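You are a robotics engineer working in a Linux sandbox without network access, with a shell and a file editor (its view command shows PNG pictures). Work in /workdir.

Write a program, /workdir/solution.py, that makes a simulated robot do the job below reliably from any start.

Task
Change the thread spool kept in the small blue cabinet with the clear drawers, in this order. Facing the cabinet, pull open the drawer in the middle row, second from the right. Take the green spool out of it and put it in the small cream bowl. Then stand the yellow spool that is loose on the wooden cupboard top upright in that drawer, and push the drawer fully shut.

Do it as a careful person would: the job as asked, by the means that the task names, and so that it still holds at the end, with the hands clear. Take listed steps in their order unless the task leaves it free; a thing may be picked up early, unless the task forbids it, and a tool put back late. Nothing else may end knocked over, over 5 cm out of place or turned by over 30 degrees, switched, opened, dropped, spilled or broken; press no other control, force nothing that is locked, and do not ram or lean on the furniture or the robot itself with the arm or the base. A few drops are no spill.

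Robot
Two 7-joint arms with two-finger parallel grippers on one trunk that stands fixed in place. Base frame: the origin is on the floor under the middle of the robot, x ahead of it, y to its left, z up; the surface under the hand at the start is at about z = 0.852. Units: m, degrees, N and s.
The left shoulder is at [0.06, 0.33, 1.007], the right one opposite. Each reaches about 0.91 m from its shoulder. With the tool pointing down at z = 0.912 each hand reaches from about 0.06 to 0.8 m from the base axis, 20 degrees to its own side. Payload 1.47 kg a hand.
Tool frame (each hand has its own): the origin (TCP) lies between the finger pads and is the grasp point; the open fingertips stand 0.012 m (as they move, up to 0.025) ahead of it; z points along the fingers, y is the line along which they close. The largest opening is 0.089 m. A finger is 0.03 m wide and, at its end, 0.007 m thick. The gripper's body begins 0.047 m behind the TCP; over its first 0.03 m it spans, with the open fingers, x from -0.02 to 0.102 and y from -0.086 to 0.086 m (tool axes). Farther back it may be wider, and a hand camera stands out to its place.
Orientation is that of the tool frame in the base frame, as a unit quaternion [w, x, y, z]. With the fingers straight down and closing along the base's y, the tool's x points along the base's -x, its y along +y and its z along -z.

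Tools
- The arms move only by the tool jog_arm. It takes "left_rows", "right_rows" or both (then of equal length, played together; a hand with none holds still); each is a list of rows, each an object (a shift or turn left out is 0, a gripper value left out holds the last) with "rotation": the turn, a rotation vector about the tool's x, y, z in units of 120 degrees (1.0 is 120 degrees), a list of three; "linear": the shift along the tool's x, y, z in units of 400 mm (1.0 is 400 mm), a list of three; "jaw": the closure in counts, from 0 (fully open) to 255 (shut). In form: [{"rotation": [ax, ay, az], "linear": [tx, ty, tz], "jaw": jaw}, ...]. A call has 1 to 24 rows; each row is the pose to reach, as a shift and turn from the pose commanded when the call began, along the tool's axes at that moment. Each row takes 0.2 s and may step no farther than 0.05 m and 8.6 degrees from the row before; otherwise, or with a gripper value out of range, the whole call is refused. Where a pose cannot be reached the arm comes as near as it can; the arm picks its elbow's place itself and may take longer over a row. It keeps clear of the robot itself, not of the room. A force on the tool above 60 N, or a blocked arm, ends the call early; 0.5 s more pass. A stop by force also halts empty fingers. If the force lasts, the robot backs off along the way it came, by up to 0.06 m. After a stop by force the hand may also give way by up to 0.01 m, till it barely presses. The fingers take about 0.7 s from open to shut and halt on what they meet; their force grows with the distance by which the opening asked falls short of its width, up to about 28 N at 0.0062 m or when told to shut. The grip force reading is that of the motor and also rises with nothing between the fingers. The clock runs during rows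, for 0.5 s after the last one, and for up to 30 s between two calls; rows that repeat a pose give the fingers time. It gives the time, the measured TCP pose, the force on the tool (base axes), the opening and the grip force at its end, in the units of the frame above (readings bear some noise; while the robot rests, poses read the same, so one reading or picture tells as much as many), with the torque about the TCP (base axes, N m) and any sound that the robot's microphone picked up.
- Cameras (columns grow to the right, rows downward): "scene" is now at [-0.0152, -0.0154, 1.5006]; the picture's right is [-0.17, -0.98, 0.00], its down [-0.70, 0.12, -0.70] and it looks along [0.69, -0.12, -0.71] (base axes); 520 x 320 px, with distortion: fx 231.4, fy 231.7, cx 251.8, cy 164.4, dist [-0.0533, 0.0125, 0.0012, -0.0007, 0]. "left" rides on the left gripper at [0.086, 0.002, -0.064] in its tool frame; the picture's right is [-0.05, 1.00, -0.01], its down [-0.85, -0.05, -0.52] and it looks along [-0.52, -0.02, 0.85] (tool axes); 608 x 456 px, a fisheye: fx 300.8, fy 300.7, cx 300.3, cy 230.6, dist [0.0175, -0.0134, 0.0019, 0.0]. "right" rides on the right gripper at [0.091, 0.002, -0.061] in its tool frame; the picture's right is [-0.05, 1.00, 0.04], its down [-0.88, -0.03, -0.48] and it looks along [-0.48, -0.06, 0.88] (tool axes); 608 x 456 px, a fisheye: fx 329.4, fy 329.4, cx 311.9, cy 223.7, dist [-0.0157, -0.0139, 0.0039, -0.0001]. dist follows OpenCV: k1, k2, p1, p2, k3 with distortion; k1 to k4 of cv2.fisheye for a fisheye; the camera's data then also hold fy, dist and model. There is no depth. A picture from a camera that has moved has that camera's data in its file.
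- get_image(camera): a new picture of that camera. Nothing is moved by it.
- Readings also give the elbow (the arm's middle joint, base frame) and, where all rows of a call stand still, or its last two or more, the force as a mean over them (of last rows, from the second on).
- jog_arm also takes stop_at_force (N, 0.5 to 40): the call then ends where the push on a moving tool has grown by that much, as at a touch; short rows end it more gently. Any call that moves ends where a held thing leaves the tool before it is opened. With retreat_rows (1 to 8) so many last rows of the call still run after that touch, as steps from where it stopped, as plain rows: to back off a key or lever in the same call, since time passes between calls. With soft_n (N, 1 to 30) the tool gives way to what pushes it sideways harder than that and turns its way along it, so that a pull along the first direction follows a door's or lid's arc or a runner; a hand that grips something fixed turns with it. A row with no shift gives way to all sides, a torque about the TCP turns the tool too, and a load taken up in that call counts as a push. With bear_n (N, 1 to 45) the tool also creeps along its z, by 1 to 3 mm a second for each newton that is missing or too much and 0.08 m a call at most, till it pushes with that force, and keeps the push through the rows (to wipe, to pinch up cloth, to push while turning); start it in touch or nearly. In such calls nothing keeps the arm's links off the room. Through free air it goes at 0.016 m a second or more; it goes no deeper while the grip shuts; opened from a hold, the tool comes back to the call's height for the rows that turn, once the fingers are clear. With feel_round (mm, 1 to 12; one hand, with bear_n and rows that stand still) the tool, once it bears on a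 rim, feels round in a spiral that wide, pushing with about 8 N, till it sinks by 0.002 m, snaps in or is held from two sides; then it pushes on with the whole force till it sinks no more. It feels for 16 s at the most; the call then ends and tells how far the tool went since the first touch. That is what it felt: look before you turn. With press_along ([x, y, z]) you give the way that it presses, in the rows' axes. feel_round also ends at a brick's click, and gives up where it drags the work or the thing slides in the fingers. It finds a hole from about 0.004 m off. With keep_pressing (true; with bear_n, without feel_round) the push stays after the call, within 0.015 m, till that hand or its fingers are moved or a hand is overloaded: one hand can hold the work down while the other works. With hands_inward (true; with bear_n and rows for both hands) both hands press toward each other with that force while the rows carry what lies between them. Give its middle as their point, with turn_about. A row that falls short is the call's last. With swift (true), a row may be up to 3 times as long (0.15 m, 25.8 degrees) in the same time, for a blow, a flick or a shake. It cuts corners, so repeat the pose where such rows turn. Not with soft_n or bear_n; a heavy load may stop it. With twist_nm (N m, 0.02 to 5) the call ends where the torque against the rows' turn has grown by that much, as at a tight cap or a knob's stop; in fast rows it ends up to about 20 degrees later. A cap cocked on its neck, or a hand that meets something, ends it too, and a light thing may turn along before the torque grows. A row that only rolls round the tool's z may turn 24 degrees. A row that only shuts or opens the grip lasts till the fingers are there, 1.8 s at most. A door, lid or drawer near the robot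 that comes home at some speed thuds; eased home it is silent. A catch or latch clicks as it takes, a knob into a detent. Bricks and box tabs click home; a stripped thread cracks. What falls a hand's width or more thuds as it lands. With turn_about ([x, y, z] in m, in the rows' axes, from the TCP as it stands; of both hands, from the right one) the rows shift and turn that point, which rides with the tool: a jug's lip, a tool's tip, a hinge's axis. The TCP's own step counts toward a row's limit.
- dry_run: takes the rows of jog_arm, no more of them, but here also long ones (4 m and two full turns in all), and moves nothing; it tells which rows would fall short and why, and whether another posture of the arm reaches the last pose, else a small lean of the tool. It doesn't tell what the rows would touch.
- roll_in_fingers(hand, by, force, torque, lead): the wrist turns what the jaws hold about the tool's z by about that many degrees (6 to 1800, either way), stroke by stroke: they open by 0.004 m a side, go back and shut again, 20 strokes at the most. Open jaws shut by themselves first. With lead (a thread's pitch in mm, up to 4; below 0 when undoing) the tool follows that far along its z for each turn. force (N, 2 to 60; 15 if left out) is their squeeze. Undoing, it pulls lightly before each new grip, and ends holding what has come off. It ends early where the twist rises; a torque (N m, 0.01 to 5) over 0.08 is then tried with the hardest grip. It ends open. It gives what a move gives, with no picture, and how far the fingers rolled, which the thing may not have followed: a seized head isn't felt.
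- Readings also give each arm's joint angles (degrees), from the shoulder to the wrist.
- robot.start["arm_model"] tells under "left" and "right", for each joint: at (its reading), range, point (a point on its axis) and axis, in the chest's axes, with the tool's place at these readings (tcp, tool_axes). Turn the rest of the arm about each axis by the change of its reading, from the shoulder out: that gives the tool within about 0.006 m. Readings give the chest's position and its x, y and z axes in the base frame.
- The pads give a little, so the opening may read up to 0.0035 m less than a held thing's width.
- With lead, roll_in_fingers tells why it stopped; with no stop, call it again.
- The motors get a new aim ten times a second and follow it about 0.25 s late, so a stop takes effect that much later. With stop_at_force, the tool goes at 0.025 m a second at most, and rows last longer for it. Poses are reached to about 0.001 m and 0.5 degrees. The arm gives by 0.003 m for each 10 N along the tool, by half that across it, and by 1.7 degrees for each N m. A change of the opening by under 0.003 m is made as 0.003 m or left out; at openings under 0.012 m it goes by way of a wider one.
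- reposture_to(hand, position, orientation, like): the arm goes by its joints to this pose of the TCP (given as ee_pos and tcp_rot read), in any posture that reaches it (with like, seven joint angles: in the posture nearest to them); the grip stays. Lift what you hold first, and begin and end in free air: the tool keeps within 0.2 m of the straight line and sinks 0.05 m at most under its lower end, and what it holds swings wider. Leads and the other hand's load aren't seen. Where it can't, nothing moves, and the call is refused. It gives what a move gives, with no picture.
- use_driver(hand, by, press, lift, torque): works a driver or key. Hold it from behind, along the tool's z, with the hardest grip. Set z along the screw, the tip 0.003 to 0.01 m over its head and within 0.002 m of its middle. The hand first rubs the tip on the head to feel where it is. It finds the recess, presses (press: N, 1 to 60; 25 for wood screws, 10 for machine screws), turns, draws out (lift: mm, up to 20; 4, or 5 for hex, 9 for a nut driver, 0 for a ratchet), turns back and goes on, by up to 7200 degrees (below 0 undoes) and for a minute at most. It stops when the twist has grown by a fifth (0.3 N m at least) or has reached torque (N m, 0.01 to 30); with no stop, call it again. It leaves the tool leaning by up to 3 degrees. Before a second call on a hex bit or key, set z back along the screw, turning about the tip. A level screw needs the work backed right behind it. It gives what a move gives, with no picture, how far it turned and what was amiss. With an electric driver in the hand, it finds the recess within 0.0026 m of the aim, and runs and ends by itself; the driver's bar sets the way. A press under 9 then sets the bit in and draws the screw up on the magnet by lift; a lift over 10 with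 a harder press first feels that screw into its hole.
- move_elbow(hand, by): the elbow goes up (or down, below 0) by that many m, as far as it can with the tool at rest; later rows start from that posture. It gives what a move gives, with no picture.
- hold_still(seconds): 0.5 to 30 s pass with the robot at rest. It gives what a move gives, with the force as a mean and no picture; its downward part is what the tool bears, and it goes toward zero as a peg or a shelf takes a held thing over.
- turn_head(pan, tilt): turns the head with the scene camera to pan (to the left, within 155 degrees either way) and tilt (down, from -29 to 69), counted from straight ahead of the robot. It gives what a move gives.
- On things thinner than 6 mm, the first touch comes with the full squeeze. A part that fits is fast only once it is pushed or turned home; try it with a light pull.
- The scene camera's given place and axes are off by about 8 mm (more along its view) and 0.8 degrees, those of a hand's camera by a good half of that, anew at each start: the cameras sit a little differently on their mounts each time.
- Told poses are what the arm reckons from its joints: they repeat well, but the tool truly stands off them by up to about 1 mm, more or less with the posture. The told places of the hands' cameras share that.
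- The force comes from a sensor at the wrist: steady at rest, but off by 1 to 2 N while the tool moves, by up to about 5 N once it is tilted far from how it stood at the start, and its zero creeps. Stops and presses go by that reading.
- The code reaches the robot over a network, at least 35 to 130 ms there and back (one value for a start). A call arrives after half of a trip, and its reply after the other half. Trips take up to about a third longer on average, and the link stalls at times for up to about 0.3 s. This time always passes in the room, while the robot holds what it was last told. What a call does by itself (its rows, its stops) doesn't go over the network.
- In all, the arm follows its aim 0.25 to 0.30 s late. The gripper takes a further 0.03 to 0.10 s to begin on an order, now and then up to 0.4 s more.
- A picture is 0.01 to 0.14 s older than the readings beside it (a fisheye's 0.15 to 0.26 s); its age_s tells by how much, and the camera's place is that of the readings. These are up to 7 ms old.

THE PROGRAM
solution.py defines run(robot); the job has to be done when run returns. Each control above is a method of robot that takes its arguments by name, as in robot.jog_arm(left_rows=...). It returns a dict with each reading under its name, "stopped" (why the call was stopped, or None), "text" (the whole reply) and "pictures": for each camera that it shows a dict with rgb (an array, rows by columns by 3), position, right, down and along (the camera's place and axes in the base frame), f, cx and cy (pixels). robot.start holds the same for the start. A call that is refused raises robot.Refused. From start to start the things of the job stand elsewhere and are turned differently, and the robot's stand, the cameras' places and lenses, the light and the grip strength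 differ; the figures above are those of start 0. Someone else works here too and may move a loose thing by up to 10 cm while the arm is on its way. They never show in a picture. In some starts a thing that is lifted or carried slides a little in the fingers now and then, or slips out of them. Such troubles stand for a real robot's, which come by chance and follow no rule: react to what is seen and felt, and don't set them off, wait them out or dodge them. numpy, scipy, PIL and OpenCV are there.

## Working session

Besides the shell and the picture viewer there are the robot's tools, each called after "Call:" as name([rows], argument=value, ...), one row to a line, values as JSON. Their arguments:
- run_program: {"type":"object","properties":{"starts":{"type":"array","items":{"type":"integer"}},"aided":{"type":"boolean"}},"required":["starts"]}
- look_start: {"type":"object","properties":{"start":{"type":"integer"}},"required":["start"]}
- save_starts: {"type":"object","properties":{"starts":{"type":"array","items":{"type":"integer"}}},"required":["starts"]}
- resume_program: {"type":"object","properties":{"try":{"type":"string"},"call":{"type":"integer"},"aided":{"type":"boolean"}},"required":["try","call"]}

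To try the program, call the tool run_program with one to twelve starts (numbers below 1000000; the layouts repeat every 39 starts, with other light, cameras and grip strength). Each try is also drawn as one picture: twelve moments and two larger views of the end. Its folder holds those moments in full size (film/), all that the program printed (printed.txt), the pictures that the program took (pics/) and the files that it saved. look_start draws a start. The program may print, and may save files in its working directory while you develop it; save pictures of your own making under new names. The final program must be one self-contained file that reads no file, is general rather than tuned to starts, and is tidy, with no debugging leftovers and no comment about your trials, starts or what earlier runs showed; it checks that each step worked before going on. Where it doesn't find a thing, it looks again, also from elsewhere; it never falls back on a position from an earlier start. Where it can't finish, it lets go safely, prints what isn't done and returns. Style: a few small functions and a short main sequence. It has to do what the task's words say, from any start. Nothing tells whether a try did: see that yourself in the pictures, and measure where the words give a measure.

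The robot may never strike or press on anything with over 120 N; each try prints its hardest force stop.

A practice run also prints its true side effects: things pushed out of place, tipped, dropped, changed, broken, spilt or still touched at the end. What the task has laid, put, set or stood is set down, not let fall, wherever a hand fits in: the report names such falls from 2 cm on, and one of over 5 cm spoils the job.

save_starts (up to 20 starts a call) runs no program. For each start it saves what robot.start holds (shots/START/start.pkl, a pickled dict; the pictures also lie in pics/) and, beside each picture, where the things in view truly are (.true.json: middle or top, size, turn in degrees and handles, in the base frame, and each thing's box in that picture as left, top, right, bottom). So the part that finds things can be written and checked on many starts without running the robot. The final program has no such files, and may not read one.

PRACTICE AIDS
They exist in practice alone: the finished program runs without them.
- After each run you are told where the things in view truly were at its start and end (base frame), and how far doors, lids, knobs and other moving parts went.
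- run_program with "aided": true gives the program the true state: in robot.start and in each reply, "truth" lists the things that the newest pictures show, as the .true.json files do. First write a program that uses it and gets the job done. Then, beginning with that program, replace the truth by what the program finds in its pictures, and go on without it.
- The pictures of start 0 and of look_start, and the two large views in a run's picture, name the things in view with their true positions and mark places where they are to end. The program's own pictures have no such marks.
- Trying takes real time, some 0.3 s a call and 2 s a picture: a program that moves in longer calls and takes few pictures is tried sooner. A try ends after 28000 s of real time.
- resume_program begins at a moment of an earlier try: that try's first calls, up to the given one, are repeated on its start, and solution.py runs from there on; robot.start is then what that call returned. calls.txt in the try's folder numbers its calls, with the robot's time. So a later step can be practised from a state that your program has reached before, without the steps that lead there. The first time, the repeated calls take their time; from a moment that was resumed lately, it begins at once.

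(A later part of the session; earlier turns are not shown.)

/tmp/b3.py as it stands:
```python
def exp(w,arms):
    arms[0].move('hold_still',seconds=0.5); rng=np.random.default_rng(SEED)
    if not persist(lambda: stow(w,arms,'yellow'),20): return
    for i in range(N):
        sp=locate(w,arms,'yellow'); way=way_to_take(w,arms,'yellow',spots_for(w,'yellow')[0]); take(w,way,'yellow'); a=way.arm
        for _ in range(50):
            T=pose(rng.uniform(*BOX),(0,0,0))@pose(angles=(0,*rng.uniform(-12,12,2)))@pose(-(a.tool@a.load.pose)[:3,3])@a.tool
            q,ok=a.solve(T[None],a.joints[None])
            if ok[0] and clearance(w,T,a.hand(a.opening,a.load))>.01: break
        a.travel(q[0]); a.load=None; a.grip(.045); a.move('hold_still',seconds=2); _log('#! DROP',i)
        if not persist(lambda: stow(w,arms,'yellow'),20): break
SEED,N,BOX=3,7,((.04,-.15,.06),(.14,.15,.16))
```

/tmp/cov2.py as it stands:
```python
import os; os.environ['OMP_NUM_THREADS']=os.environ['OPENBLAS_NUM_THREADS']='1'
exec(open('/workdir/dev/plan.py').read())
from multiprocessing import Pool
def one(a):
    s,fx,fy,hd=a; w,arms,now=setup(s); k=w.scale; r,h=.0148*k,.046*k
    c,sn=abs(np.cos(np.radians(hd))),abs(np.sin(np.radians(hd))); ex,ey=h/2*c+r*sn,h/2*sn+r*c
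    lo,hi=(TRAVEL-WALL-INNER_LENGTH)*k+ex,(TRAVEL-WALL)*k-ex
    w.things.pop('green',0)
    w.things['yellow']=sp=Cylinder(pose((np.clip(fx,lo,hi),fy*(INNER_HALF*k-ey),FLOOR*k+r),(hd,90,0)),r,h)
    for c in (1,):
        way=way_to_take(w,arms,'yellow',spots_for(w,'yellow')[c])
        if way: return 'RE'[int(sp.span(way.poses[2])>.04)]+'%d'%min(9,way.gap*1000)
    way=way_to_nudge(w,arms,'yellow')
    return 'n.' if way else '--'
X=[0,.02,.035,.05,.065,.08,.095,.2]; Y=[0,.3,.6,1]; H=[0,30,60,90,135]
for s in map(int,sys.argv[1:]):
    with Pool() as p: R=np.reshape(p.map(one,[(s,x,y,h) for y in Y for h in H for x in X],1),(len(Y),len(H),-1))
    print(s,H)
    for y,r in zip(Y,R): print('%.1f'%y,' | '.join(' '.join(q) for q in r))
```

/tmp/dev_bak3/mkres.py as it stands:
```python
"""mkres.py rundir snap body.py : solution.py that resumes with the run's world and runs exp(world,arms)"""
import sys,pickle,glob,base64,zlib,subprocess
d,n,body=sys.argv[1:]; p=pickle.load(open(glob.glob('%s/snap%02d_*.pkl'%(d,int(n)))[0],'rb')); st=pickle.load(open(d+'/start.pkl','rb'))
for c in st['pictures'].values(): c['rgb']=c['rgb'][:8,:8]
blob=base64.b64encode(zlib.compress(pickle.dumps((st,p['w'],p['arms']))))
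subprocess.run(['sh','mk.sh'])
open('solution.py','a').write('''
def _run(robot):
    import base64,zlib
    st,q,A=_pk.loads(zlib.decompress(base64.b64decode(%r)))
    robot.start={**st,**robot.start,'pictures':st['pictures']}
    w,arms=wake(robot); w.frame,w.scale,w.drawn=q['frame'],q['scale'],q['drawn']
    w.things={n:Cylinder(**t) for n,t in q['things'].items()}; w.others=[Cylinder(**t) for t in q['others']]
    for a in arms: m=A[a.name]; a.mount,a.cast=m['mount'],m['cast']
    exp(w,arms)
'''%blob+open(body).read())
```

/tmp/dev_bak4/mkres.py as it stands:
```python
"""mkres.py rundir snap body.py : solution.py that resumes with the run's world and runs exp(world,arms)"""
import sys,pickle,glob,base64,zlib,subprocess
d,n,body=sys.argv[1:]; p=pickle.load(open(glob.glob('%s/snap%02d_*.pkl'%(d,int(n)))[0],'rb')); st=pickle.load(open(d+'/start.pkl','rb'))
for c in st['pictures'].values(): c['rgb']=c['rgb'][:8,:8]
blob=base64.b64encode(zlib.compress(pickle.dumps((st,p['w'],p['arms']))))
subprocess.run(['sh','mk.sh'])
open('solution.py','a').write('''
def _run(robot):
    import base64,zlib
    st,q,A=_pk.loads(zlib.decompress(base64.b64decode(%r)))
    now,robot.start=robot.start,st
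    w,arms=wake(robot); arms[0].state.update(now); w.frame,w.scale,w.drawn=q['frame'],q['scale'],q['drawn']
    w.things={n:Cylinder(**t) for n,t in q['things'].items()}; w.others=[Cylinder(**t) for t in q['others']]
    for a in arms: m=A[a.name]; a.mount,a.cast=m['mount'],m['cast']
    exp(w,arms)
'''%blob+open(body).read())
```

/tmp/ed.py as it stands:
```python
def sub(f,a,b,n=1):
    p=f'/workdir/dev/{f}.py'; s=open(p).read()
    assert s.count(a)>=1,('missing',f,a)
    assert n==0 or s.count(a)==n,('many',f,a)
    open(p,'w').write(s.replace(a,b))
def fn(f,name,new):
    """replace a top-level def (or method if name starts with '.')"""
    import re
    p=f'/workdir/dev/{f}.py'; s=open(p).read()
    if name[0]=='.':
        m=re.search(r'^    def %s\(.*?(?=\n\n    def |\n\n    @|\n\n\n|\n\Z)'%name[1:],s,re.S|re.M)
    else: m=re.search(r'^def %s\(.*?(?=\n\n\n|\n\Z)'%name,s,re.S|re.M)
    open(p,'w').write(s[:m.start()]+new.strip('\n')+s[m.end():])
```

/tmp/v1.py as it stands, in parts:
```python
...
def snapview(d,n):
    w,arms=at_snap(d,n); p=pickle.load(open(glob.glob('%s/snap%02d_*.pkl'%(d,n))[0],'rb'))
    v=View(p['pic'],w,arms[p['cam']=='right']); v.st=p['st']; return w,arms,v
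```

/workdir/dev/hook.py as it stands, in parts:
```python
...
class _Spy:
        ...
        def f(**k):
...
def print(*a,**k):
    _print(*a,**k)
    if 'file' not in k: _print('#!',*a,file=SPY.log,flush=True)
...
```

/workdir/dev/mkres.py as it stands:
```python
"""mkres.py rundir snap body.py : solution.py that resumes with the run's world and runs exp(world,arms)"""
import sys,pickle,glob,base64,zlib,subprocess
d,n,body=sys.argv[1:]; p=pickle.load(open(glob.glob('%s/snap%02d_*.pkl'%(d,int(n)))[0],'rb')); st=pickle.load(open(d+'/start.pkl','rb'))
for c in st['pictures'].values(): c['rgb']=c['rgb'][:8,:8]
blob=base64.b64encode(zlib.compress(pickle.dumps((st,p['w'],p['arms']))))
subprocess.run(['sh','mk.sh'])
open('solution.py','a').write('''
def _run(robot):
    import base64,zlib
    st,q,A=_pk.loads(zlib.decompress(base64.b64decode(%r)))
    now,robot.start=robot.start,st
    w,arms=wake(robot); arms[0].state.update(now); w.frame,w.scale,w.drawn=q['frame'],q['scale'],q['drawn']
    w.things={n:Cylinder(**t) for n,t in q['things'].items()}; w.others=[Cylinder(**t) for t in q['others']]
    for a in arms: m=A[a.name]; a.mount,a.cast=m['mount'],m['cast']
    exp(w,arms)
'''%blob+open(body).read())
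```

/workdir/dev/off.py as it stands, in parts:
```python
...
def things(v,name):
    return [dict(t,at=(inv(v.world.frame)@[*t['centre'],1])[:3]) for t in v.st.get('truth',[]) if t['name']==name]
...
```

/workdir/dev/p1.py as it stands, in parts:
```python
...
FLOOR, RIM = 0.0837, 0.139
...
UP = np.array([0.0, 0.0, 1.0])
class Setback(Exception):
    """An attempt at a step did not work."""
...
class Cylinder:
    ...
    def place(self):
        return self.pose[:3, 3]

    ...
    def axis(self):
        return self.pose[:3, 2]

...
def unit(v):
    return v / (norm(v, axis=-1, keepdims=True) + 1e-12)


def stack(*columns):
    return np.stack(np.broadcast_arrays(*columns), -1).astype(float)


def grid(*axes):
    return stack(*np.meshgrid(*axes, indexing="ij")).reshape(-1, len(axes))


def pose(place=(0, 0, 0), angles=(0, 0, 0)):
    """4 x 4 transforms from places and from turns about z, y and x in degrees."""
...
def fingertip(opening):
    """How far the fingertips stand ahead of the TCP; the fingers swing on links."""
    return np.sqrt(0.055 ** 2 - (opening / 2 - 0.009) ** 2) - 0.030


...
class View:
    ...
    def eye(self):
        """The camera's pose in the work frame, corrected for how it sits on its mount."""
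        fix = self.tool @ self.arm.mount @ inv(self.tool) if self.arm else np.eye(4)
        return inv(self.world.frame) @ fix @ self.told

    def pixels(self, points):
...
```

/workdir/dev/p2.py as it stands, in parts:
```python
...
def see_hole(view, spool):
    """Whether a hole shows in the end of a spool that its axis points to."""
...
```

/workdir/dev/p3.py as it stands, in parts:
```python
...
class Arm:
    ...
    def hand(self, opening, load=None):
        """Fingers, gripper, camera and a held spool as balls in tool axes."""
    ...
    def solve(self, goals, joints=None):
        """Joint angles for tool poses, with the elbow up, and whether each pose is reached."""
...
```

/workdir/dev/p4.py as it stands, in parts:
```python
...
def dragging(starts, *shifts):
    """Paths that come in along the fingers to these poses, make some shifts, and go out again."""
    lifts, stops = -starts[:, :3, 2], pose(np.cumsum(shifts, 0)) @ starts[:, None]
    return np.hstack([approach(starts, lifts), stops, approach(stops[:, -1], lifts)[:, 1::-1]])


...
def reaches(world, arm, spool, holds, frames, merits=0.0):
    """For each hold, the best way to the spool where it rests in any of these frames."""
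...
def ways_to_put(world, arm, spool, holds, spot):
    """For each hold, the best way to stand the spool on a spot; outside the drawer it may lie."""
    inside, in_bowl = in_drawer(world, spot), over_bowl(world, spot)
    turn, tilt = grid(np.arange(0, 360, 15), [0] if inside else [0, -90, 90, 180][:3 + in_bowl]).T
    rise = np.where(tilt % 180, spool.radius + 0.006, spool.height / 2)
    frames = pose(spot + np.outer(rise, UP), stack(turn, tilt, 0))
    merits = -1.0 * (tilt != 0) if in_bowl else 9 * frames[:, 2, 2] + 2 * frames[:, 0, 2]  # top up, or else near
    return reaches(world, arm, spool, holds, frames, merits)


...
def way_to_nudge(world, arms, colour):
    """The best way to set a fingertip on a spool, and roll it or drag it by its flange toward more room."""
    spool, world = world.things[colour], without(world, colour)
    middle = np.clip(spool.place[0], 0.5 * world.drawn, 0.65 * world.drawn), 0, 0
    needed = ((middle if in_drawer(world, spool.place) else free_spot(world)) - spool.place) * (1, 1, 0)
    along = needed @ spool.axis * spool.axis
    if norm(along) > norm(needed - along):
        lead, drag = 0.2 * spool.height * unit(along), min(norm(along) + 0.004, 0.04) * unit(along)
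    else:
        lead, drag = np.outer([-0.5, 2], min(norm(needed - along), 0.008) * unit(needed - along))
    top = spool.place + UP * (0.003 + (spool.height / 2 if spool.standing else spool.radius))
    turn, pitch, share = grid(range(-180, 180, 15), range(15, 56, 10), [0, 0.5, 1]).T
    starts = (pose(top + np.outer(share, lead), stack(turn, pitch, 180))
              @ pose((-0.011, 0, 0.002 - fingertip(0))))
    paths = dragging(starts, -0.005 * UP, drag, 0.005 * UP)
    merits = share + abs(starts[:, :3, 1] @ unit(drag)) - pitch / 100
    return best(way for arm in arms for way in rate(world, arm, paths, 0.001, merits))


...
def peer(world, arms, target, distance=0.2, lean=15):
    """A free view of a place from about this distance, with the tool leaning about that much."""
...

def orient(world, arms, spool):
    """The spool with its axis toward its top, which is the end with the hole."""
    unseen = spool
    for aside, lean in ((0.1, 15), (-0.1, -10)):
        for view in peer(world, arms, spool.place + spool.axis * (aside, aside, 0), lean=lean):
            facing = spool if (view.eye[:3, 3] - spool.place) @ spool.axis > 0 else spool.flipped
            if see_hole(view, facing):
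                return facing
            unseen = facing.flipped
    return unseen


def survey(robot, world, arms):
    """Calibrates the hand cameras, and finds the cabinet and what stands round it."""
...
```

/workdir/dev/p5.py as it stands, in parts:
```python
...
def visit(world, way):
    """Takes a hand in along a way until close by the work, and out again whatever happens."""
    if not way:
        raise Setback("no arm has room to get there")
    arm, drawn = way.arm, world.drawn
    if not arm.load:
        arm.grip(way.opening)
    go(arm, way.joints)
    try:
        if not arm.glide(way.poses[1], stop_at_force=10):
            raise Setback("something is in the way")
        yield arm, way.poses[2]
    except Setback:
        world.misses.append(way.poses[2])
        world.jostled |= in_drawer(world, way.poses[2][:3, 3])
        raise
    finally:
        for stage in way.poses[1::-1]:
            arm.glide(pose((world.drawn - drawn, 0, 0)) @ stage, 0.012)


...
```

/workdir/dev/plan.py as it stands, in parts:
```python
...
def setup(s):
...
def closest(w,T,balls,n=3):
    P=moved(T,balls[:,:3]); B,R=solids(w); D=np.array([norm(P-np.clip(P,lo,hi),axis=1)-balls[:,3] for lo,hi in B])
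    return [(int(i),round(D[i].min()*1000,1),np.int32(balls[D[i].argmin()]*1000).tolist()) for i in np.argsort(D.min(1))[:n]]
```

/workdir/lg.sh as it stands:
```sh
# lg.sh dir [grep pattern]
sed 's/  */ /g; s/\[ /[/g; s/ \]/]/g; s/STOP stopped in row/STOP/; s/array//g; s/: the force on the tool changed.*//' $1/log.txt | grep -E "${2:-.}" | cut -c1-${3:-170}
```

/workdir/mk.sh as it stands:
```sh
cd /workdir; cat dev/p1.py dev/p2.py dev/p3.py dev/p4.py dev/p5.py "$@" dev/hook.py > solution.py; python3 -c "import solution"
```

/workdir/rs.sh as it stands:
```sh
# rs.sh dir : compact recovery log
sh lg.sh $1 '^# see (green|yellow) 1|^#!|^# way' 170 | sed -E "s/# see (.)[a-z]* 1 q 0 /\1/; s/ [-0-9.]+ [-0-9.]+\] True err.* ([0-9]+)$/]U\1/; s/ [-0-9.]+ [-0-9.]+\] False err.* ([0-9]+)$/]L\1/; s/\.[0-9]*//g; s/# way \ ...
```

```bash
cd /workdir && sh rs.sh runs/047_start97 | sed 's/\(yNone None|\)\{2,\}/yNone*|/g' | cut -c1-1200
```

```text
y[78 0 104]U0|l 0, 10 gap 12|y[79 0 104]U0|
DROP 0|y[56 -183 14 -71]L90|l 18, 15 gap 8|y[56 -183 14 -71]L90|l -90, 0 gap 12|y[182 291 15 -1]L90|r 179, -60 gap 2|y[180 290 14 -0]L90|TA: the yellow spool did not come along|y[209 293 14 2]L90|r 2, 20 gap 4|y[211 294 14 2]L90|r -90, -70 gap 12 mark 4)|y[179 296 22]U0|r 0, 10 gap 12|y[178 296 22]U0|r 15, 10 gap 12 mark 4)|y[76 0 104]U0|r 0, 10 gap 12|y[76 -0 104]U0|
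DROP 1|y[-27 210 14 -27]L90|r 152, 20 gap 2|y[-32 211 14 -27]L90|r 120, -70 gap 12 mark 4)|y[179 299 22]U180|r 0, 40 gap 12|y[178 300 22]U180|r -15, -50 gap 8|TA: the yellow spool did not come to rest|y[180 298 22]U180|r 0, 40 gap 12|y[180 297 22]U180|r -30, -50 gap 9|y[185 299 15 -30]L90|r 150, -60 gap 2|y[183 298 15 -30]L90|r 15, 30 gap 11 mark 4)|y[73 -1 104]U0|r 0, 10 gap 12|y[73 -1 104]U0|
DROP 2|y[4 13 95 13]L90|l 0, 35 gap 12|l 0, 35 gap 12|y[6 12 95 12]L90|l 0, 35 gap 12|l 0, 35 gap 12|y[6 12 95 13]L90|l 0, 35 gap 12|l 0, 35 gap 12|y[6 11 95 12]L90|l 0, 35 gap 12|l 0, 35 gap 12|y[6 10 95 12]L90|l 0, 35 gap 12|l 0, 35 gap 12|y[7 9 95 12]L90|l 0, 35 gap 12|l 0, 35 gap 12|y[6 9 95 12]L90|l 0, 35 gap 12|l 0, 35 gap 12|y[6 8 95 12]L90|l 0, 35 gap 12|l 0, 35 gap 12|y[6 8 95 12]L90|l 0, 35 gap 12|l 0, 35 gap 12|y[7 7 95 12]L90|l 0, 35 gap 12|l 0, 35 gap 12|y[7 7 95 11]L90|l 0, 35 gap 12|l 0, 35 gap 12|y[7 7 95 12]L90|l 0, 35 gap 12|l 0, 35 gap 12|y[7 7 95 12]L90|l 0, 35 gap 12|l 0, 35 gap 12|y[6 6 95 12]L90|l 0, 35 gap 12|l 0, 35 gap 12|y[7 6 95 12]L90|l 0, 35 gap 12|l 0, 35 gap 12|y[7 5 95 12]L90|l 0, 35 gap 12|l 0, 35 gap 12|y[7 5 95 12]L90|l 0, 35 gap 12|l 0, 35 gap 12|y[7 5 95 12]L90|l 0, 35 gap 12|l 0, 35 gap 12|y[7 4 95 11]L90|l 0, 35 gap 12|l 0, 35 gap 12|y[8 4 95 12]L90|l 0, 35 gap 12|l 0, 35 gap 12|cpu 130 calls 906|
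```

```bash
cd /workdir && python3 - <<'E'
exec(open('/tmp/ed.py').read())
sub('p4','''    turn, pitch, share = grid(range(-180, 180, 15), range(15, 56, 10), [0, 0.5, 1]).T
    starts = (pose(top + np.outer(share, lead), stack(turn, pitch, 180))
              @ pose((-0.011, 0, 0.002 - fingertip(0))))
    paths = dragging(starts, -0.005 * UP, drag, 0.005 * UP)
    merits = share + abs(starts[:, :3, 1] @ unit(drag)) - pitch / 100
''','''    turn, pitch, spin, share = grid(range(-90, 91, 15), range(15, 56, 10), [0, -90, 90], [0, 0.5, 1, 1.4]).T
    edges = pose(top + np.outer(share, lead), stack(turn, pitch, 180))  # the fingertips' lowest edge is along y
    starts = edges @ pose(stack(np.where(spin, -0.006, -0.011), 0, 0.002 - fingertip(0)), stack(spin, 0, 0))
    paths = dragging(starts, -0.005 * UP, drag, 0.005 * UP)
    merits = abs(edges[:, :3, 1] @ unit(drag)) - abs(share - 1) - (pitch + abs(spin)) / 100
''')
E
sh mk.sh; sed -e 's/for c in (1,):/for c in ():/' -e 's/^X=.*/X=[0,.015,.025,.035,.2]; Y=[0,.5,1]; H=[0,15,30,60,90,135]/' -e "s/'n.' if way/'n%d'%min(9,way.gap*1000) if way/" /tmp/cov2.py > /tmp/cov3.py; python3 /tmp/cov3.py 19 5; grep -n -B3 -m1 "DROP 2" runs/047_start97/log.txt | cut -c1-30;  sh lg.sh runs/047_start97 'SNAP|DROP' | grep -A9 "DROP 2" | tr '\n' '|'
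```

```text
19 [0, 15, 30, 60, 90, 135]
0.0 -- n4 n8 n9 n9 | -- n4 n9 n9 n9 | -- n6 n8 n9 n9 | -- n3 n2 n7 n8 | -- n3 n3 n7 n2 | -- n2 n3 n8 n9
0.5 -- n4 n8 n9 n9 | -- n4 n7 n9 n9 | -- -- n3 n8 n9 | -- n3 n3 n7 n9 | -- n3 n4 n5 n2 | -- n4 n7 n9 n9
1.0 -- -- -- -- n2 | -- -- n3 n3 n9 | -- n2 n3 n7 n9 | -- n3 n2 n7 n9 | -- n2 n3 n9 n2 | -- n4 n7 n9 n9
5 [0, 15, 30, 60, 90, 135]
0.0 -- n8 n9 n9 n9 | -- n6 n9 n9 n9 | -- n3 n7 n9 n9 | -- n2 n4 n9 n6 | -- -- n4 n9 n2 | -- n3 n3 n9 n8
0.5 -- n4 n9 n9 n9 | -- n4 n5 n8 n9 | -- -- n4 n9 n9 | -- n2 n3 n9 n9 | -- -- n2 n9 n2 | -- n3 n7 n9 n8
1.0 -- -- -- -- n2 | -- -- n3 n3 n8 | -- n3 n4 n5 n9 | -- n2 n2 n8 n9 | -- -- n3 n6 n2 | -- n4 n9 n9 n8
309-320 790.2 jog r   [103.8  
310-321 791.4 rep r   [ 50.3  
311-322 792.5 jog r  j126 [ 50
312:#! DROP 2
#! DROP 2|329 SNAP 53 left|332 SNAP 54 left|335 SNAP 55 left|338 SNAP 56 left|342 SNAP 57 left|364 SNAP 58 left|367 SNAP 59 left|371 SNAP 60 left|393 SNAP 61 left|
```

```bash
cd /workdir && python3 - <<'E'
exec(open('/tmp/ed.py').read())
sub('p4','0.2 * spool.height * unit(along)','0.15 * spool.height * unit(along)')
sub('p4','np.outer([-0.5, 2]','np.outer([-0.8, 2]')
sub('p4','''    top = spool.place + UP * (0.003 + (spool.height / 2 if spool.standing else spool.radius))
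''','''    top = spool.place + UP * (spool.height / 2 if spool.standing else spool.radius)
    top += 0.003 * (UP + unit(needed))
''')
sub('p4','range(15, 56, 10), [0, -90, 90], [0, 0.5, 1, 1.4]','range(15, 61, 5), [0, -90, 90], [0, 0.5, 1, 1.7]')
E
sh mk.sh; sed -i 's/^X=.*/X=[0,.006,.015,.025,.07]; Y=[0,.5,1]; H=[0,15,30,90]/' /tmp/cov3.py; time python3 /tmp/cov3.py 19 5; cat > /tmp/d1.py <<'E'
exec(open('/workdir/dev/plan.py').read())
w,arms,now=setup(19); k=w.scale; r,h=.0148*k,.046*k; w.things.pop('green'); w.things.pop('yellow')
for spin in (0,90):
  for p in (30,40,45,50,55,60):
    T=pose((.015,0,FLOOR*k+2*r+.003),(0,p,180))@pose((-.006 if spin else -.011,0,.002-fingertip(0)),(spin,0,0))
    print(spin,p,[(a,float(b),c) for a,b,c in closest(w,T,arms[0].hand(.001),2)],[a.solve(T[None])[1] for a in arms])
E
python3 /tmp/d1.py
```

```text
19 [0, 15, 30, 90]
0.0 -- -- n4 n8 n9 | -- -- n4 n9 n9 | -- -- n4 n8 n9 | -- -- n3 n4 n9
0.5 -- n3 n4 n9 n9 | -- -- n5 n8 n9 | -- -- -- n5 n9 | -- -- n2 n4 n9
1.0 -- -- n3 n3 n5 | -- -- -- n5 n7 | -- n2 n3 n5 n8 | -- -- n2 n4 n9
5 [0, 15, 30, 90]
0.0 -- n3 n6 n9 n9 | -- n2 n4 n9 n9 | -- -- n4 n8 n9 | -- -- n2 n7 n9
0.5 -- n2 n5 n9 n9 | -- n2 n4 n7 n9 | -- -- -- n5 n9 | -- -- n3 n4 n9
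1.0 -- -- n2 n2 n4 | -- -- -- n3 n6 | -- -- n2 n4 n7 | -- -- n2 n3 n9
0 30 [(11, -2.4, [93, -3, -72, 21]), (6, -1.7, [-12, 4, 11, 3])] [array([ True]), array([ True])]
0 40 [(11, -11.7, [93, -3, -72, 21]), (12, -2.7, [93, -3, -72, 21])] [array([ True]), array([ True])]
0 45 [(12, -13.6, [93, -3, -72, 21]), (11, -10.5, [93, -3, -72, 21])] [array([ True]), array([ True])]
0 50 [(12, -21.0, [93, -3, -72, 21]), (11, -10.2, [93, -3, -72, 21])] [array([ True]), array([ True])]
0 55 [(11, -10.9, [93, -3, -72, 21]), (12, -10.5, [93, -3, -72, 21])] [array([ True]), array([ True])]
0 60 [(11, -12.6, [93, -3, -72, 21]), (7, -9.6, [93, -3, -72, 21])] [array([ True]), array([ True])]
90 30 [(16, -6.0, [4, 34, -37, 7]), (6, -1.0, [4, 42, -43, 7])] [array([ True]), array([ True])]
90 40 [(16, -1.6, [-4, 34, -37, 7]), (6, 7.3, [-5, 8, 11, 5])] [array([ True]), array([ True])]
90 45 [(16, 4.6, [-4, 34, -37, 7]), (6, 8.6, [-5, 8, 11, 5])] [array([False]), array([ True])]
90 50 [(6, 10.1, [-5, 8, 11, 5]), (11, 10.3, [-11, -40, -70, 11])] [array([ True]), array([ True])]
90 55 [(11, 4.9, [11, -40, -70, 11]), (6, 11.5, [-5, 8, 11, 5])] [array([ True]), array([ True])]
90 60 [(11, -3.5, [0, -18, -100, 32]), (12, 12.7, [-11, -40, -70, 11])] [array([ True]), array([ True])]
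real	0m28.882s
user	0m53.476s
sys	0m1.991s
```

```bash
cd /workdir && python3 - <<'E'
exec(open('/tmp/ed.py').read())
sub('p4','''        lead, drag = 0.15 * spool.height * unit(along), min(norm(along) + 0.004, 0.04) * unit(along)
''','''        room = np.clip(spool.place[0], 0.013, 0.04)
        lead, drag = np.outer([0.15 * spool.height, min(norm(along) + 0.004, room)], unit(along))
''')
E
sh mk.sh; python3 /tmp/cov3.py 19 5; cp runs/034_start97/start.pkl runs/047_start97/; sed -n '451p' runs/047_start97/calls.txt; sed -i 's/^SEED.*/SEED,N,BOX=4,6,((.03,-.05,.16),(.13,.05,.21))/' /tmp/b3.py && python3 dev/mkres.py runs/047_start97 57 /tmp/b3.py
```

```text
19 [0, 15, 30, 90]
0.0 n3 n3 n4 n8 n9 | n3 n4 n5 n9 n9 | n4 n3 n4 n8 n9 | -- -- n3 n4 n9
0.5 n3 n3 n4 n9 n9 | n3 n2 n5 n9 n9 | n3 n3 n4 n5 n9 | -- -- n2 n4 n9
1.0 -- -- n3 n3 n5 | -- -- n2 n5 n7 | -- n2 n3 n5 n8 | -- -- n2 n4 n9
5 [0, 15, 30, 90]
0.0 -- n3 n6 n9 n9 | -- n2 n4 n9 n9 | -- n2 n4 n9 n9 | -- -- n2 n7 n9
0.5 -- n2 n5 n9 n9 | -- n2 n4 n9 n9 | -- n2 n4 n5 n9 | -- -- n3 n4 n9
1.0 -- -- n2 n2 n4 | -- -- n2 n3 n6 | -- -- n2 n4 n7 | -- -- n2 n3 n9
451 822.3 s get_image
```

Call:
resume_program(try="047_start97", call=451, aided=true)

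```text
start 97: the program ran to its end; ended at 1896 s after 599 calls; force stops 0; side effects: thread spool tipped; thread spool on the floor; picture: runs/048_start97/film.png
truly, at the start (base frame, m): middle third trimmings cabinet drawer middle [0.653, 0.156, 0.925], slid to 0.0256 (shut 0.0, open 0.13); thread spool middle [0.652, 0.168, 0.932], turned -16.0 degrees; small bowl middle [0.397, 0.122, 0.853], turned -108.0 degrees; thread spool middle [0.592, -0.08, 0.851], turned 47.0 degrees; middle third trimmings cabinet drawer inside top [0.654, 0.156, 0.91], turned -92.0 degrees; button middle [0.634, 0.032, 0.982], turned 108.0 degrees; dial middle [0.488, -0.043, 0.877], turned to 0.0 degrees (shut 0.0, open 355.0); top right trimmings cabinet drawer middle [0.674, 0.049, 0.995], slid to 0.0 (shut 0.0, open 0.13); drying timer middle [0.488, -0.043, 0.846], turned -92.0 degrees; button middle [0.637, 0.04, 0.912], turned -39.0 degrees; middle right trimmings cabinet drawer middle [0.674, 0.049, 0.925], slid to 0.0 (shut 0.0, open 0.13); button middle [0.664, 0.058, 0.912], turned -58.0 degrees; button middle [0.654, 0.138, 0.982], turned -60.0 degrees; button middle [0.615, 0.038, 0.842], turned -85.0 degrees; top third trimmings cabinet drawer middle [0.678, 0.155, 0.995], slid to 0.0 (shut 0.0, open 0.13); water bottle cap middle [0.62, -0.372, 1.028], turned -92.0 degrees
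truly, at the end (base frame, m): middle third trimmings cabinet drawer middle [0.652, 0.156, 0.925], slid to 0.0258 (shut 0.0, open 0.13); thread spool middle [0.399, 0.122, 0.858], turned -38.0 degrees; small bowl middle [0.397, 0.122, 0.853], turned -108.0 degrees; middle third trimmings cabinet drawer inside top [0.654, 0.156, 0.91], turned -92.0 degrees; button middle [0.654, 0.138, 0.982], turned -60.0 degrees; button middle [0.672, 0.161, 0.982], turned -88.0 degrees; button middle [0.633, 0.275, 0.982], turned -92.0 degrees; top third trimmings cabinet drawer middle [0.678, 0.155, 0.995], slid to 0.0 (shut 0.0, open 0.13); button middle [0.634, 0.032, 0.982], turned 108.0 degrees; button middle [0.655, 0.296, 0.982], turned -23.0 degrees; top right trimmings cabinet drawer middle [0.674, 0.049, 0.995], slid to 0.0 (shut 0.0, open 0.13); top second trimmings cabinet drawer middle [0.683, 0.261, 0.995], slid to 0.0 (shut 0.0, open 0.13); button middle [0.637, 0.04, 0.912], turned -39.0 degrees; button middle [0.672, 0.031, 0.982], turned 173.0 degrees; thread spool middle [0.649, 0.162, 0.863], turned -92.0 degrees; button middle [0.664, 0.058, 0.912], turned -58.0 degrees
truly, parts that move: middle third trimmings cabinet drawer slides from 0 (shut) to 130 (open) mm: 25.6 at the start, 25.3 to 129.6 on the way, 25.8 at the end; dial turns from 0 (shut) to 355 (open) degrees: 0 at the start, 0 to 0.1 on the way, 0.1 at the end; top right trimmings cabinet drawer slides from 0 (shut) to 130 (open) mm: 0 at the start, 0 to 0 on the way, 0 at the end; middle right trimmings cabinet drawer slides from 0 (shut) to 130 (open) mm: 0 at the start, 0 to 0 on the way, 0 at the end; top third trimmings cabinet drawer slides from 0 (shut) to 130 (open) mm: 0 at the start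, 0 to 0 on the way, 0 at the end; top second trimmings cabinet drawer slides from 0 (shut) to 130 (open) mm: 0 at the start, 0 to 0 on the way, 0 at the end; bottom third trimmings cabinet drawer slides from 0 (shut) to 130 (open) mm: 0 at the start, 0 to 0 on the way, 0 at the end; middle second trimmings cabinet drawer slides from 0 (shut) to 130 (open) mm: 0 at the start, 0 to 0 on the way, 0 at the end
Trying again: the yellow spool is no longer where it was
Trying again: something is in the way
Trying again: stopped (left hand): the held thing left the tool; the commanded pose is now the measured one
Trying again: the yellow spool is not to be seen
Trying again: the yellow spool is not to be seen
Trying again: the yellow spool is not to be seen
Trying again: the yellow spool is not to be seen
Trying again: the yellow spool is not to be seen
Trying again: the yellow spool is not to be seen
Trying again: the yellow spool is not to be seen
Trying again: the yellow spool is not to be seen
Trying again: the yellow spool is not to be seen
Trying again: the yellow spool is not to be seen
Trying again: the yellow spool is not to be seen
Trying again: the yellow spool is not to be seen
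Trying again: the yellow spool is not to be seen
cpu 89 calls 599
```

```bash
cd /workdir && sh rs.sh runs/048_start97 | sed 's/\(yNone None|\)\{2,\}/yNone*|/g' | cut -c1-900
```

```text
y[89 -9 95 -11]L90|l -12, 0 gap 2|y[90 -9 95 -11]L90|l 180, 0 gap 12|y[184 311 15 0]L90|l -180, -60 gap 2|y[182 310 14 -0]L90|l 0, 30 gap 12 mark 4)|y[74 0 103]U180|r 15, 40 gap 7|y[63 -1 101]U180|TA: the yellow spool is no longer where it was|l 0, 35 gap 12|l 0, 35 gap 12|y[77 0 103]U180|r 30, 40 gap 5|y[75 0 104]U180|r -15, -50 gap 8|TA: something is in the way|y[224 300 15 0]L90|l -180, -60 gap 2|y[223 299 14 0]L90|l -30, 30 gap 9 mark 4)|y[70 4 104]U180|r 15, 30 gap 7|y[70 4 104]U180|r -60, -60 gap 5|y[181 296 15 -60]L90|l 119, -60 gap 2|y[180 295 14 -60]L90|l 0, 30 gap 12 mark 4)|TA: stopped (left hand): the held thing left the tool; the commanded pose is now the measured one|yNone*|l 0, 35 gap 12|TA: the yellow spool is not to be seen|yNone*|l 0, 35 gap 12|TA: the yellow spool is not to be seen|yNone*|l 0, 35 gap 12|TA: the yellow spool is not to be seen|yNone*|l 0, 35 gap 12|TA: t
```

```bash
cd /workdir && cp runs/034_start97/start.pkl runs/048_start97/; sh lg.sh runs/048_start97 . 190 | grep -B7 -m1 "in the way"; sh lg.sh runs/048_start97 'SNAP|way' 50 | grep -B3 -e "-180, -60" | tr '\n' '|'; cat /tmp/v1.py
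```

```text
# way ('right', ([-15, -50]), 'gap 8.4 mark -2.6')
131 1065.5 rep r [88.8 222.2 169.4] [-3 0] F [-0.1 -0.6 0.4] op 28.7 dq 4 load [-0.2 0.2 -2.7] tilt 143 
132 1067.2 rep r [185.3 306.3 232.7] [-13 -46] F [0. -0.2 0.2] op 28.7 dq 3 load [0.9 -0.3 -3.7] tilt 101 
133 1068.2 rep r [182. 306.1 200.3] [-15 -50] F [0.5 0.1 0.3] op 28.7 dq 1 load [2. -0.5 -3.2] tilt 97 
134 1072.8 jog r 10 [156. 305.7 104.8] [-15 -50] F [0.2 -0.3 0.] op 0.0 q[11 25 1 94 23 104 -152] load [36.8 2.3 -76.9] tilt 90 STOP 6 (right hand): the held thing left the tool; the comma 
136 1074.8 jog r [152.4 306.1 94.8] [-15 -50] F [-0.1 -0. 0.5] op 0.0 q[11 27 1 93 23 103 -153] 
137 1077.5 jog r [181.9 305.7 199.8] [-15 -50] F [0.4 -0.1 0.1] op 0.0 q[10 16 3 91 24 114 -147] 
#! Trying again: something is in the way
42 SNAP 7 right|45 SNAP 8 right|48 SNAP 9 right|# way ('left', ([-180, -60]), 'gap 2.5 mark -6.0')|--|149 SNAP 22 right|152 SNAP 23 right|158 SNAP 24 left|# way ('left', ([-180, -60]), 'gap 2.4 mark -6.0')|exec(open('/workdir/dev/plan.py').read())
def snapview(d,n):
    w,arms=at_snap(d,n); p=pickle.load(open(glob.glob('%s/snap%02d_*.pkl'%(d,n))[0],'rb'))
    v=View(p['pic'],w,arms[p['cam']=='right']); v.st=p['st']; return w,arms,v
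```

```bash
cd /workdir; cat > /tmp/v2.py <<'E'
exec(open('/tmp/v1.py').read())
ims=[]
for n in map(int,sys.argv[2:]):
    w,arms,v=snapview(sys.argv[1],n); sp=w.things['yellow']; f=sp if (v.eye[:3,3]-sp.place)@sp.axis>0 else sp.flipped
    c=f.place+f.axis*f.height/2; u,vv=[int(x[0]) for x in v.pixels(sp.place[None])]; cu,cv=[x[0] for x in v.pixels(c[None])]
    im=cv2.resize(cv2.getRectSubPix(v.picture['rgb'],(80,80),(u,vv)),None,fx=4,fy=4,interpolation=cv2.INTER_CUBIC)
    cv2.circle(im,(int((cu-u+40)*4),int((cv-vv+40)*4)),1,(255,0,0),-1); ims.append(im)
    print(n,v.arm.name,f.axis.round(1),see_hole(v,f),'cos %.2f dist %.2f'%(unit(v.eye[:3,3]-c)@f.axis,norm(v.eye[:3,3]-c)))
cv2.imwrite('/tmp/o.png',np.hstack(ims)[...,::-1])
E
python3 /tmp/v2.py runs/048_start97 8 9 23 24
```

```text
8 right [1. 0. 0.] False cos 0.74 dist 0.31
9 right [-1. -0. -0.] False cos 0.03 dist 0.24
23 right [1. 0. 0.] False cos 0.74 dist 0.31
24 left [-1. -0. -0.] False cos 0.02 dist 0.24
```

View /tmp/o.png

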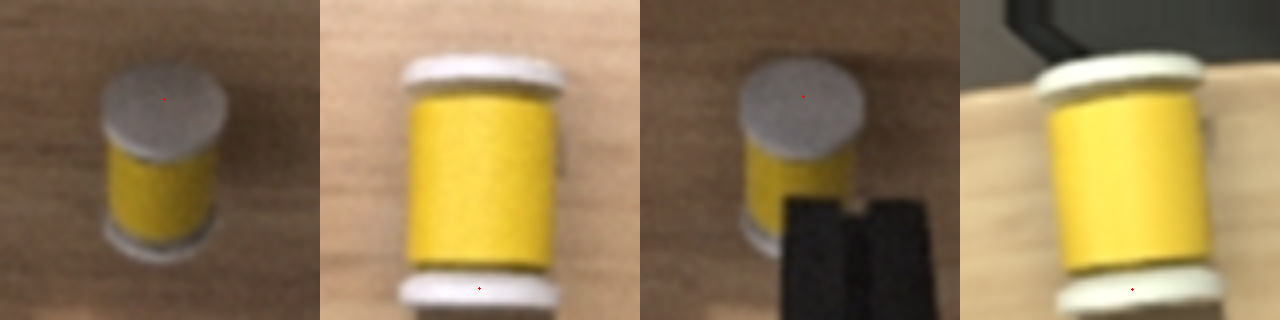

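```bash
cd /workdir && python3 - <<'E'
exec(open('/tmp/ed.py').read())
fn('p4','orient','''
def orient(world, arms, spool):
    """The spool with its axis toward its top, which is the end with the hole."""
    plain = 0.0  # its sign tells which end is seen to have no hole
    for aside, lean in ((0.1, 15), (-0.1, -10)):
        for view in peer(world, arms, spool.place + spool.axis * (aside, aside, 0), lean=lean):
            square = unit(view.eye[:3, 3] - spool.place) @ spool.axis
            facing = spool if square > 0 else spool.flipped
            if see_hole(view, facing):
                return facing
            plain += square
    return spool.flipped if plain > 0 else spool
''')
sub('p4','''    turn, tilt = grid(np.arange(0, 360, 15), [0] if inside else [0, -90, 90, 180][:3 + in_bowl]).T
''','''    tilts = [0] if inside else [0, -90, 90, 180] if in_bowl else [0, -90, 90]
    turn, tilt = grid(np.arange(0, 360, 15), tilts).T
''')
sub('p4','''    merits = -1.0 * (tilt != 0) if in_bowl else 9 * frames[:, 2, 2] + 2 * frames[:, 0, 2]  # top up, or else near
    return reaches(world, arm, spool, holds, frames, merits)''','''    handy = frames[:, :3, 2] @ (2, 0, 9)  # its top up, or else toward the robot
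    return reaches(world, arm, spool, holds, frames, -1.0 * (tilt != 0) if in_bowl else handy)''')
sub('p5','raise Setback("something is in the way")','raise Setback(arm.state["stopped"])')
E
cat dev/p[1-5].py | awk 'length>110'; sh mk.sh
```

```text
    edges = pose(top + np.outer(share, lead), stack(turn, pitch, 180))  # the fingertips' lowest edge is along y
            thing = note(world, views + peer(world, arms, thing.place, lean=-10), name)  # two views give depth
    return slide_drawer(world, arms, TRAVEL * world.scale, brisk=True)  # the spool rolls on as the drawer stops
```

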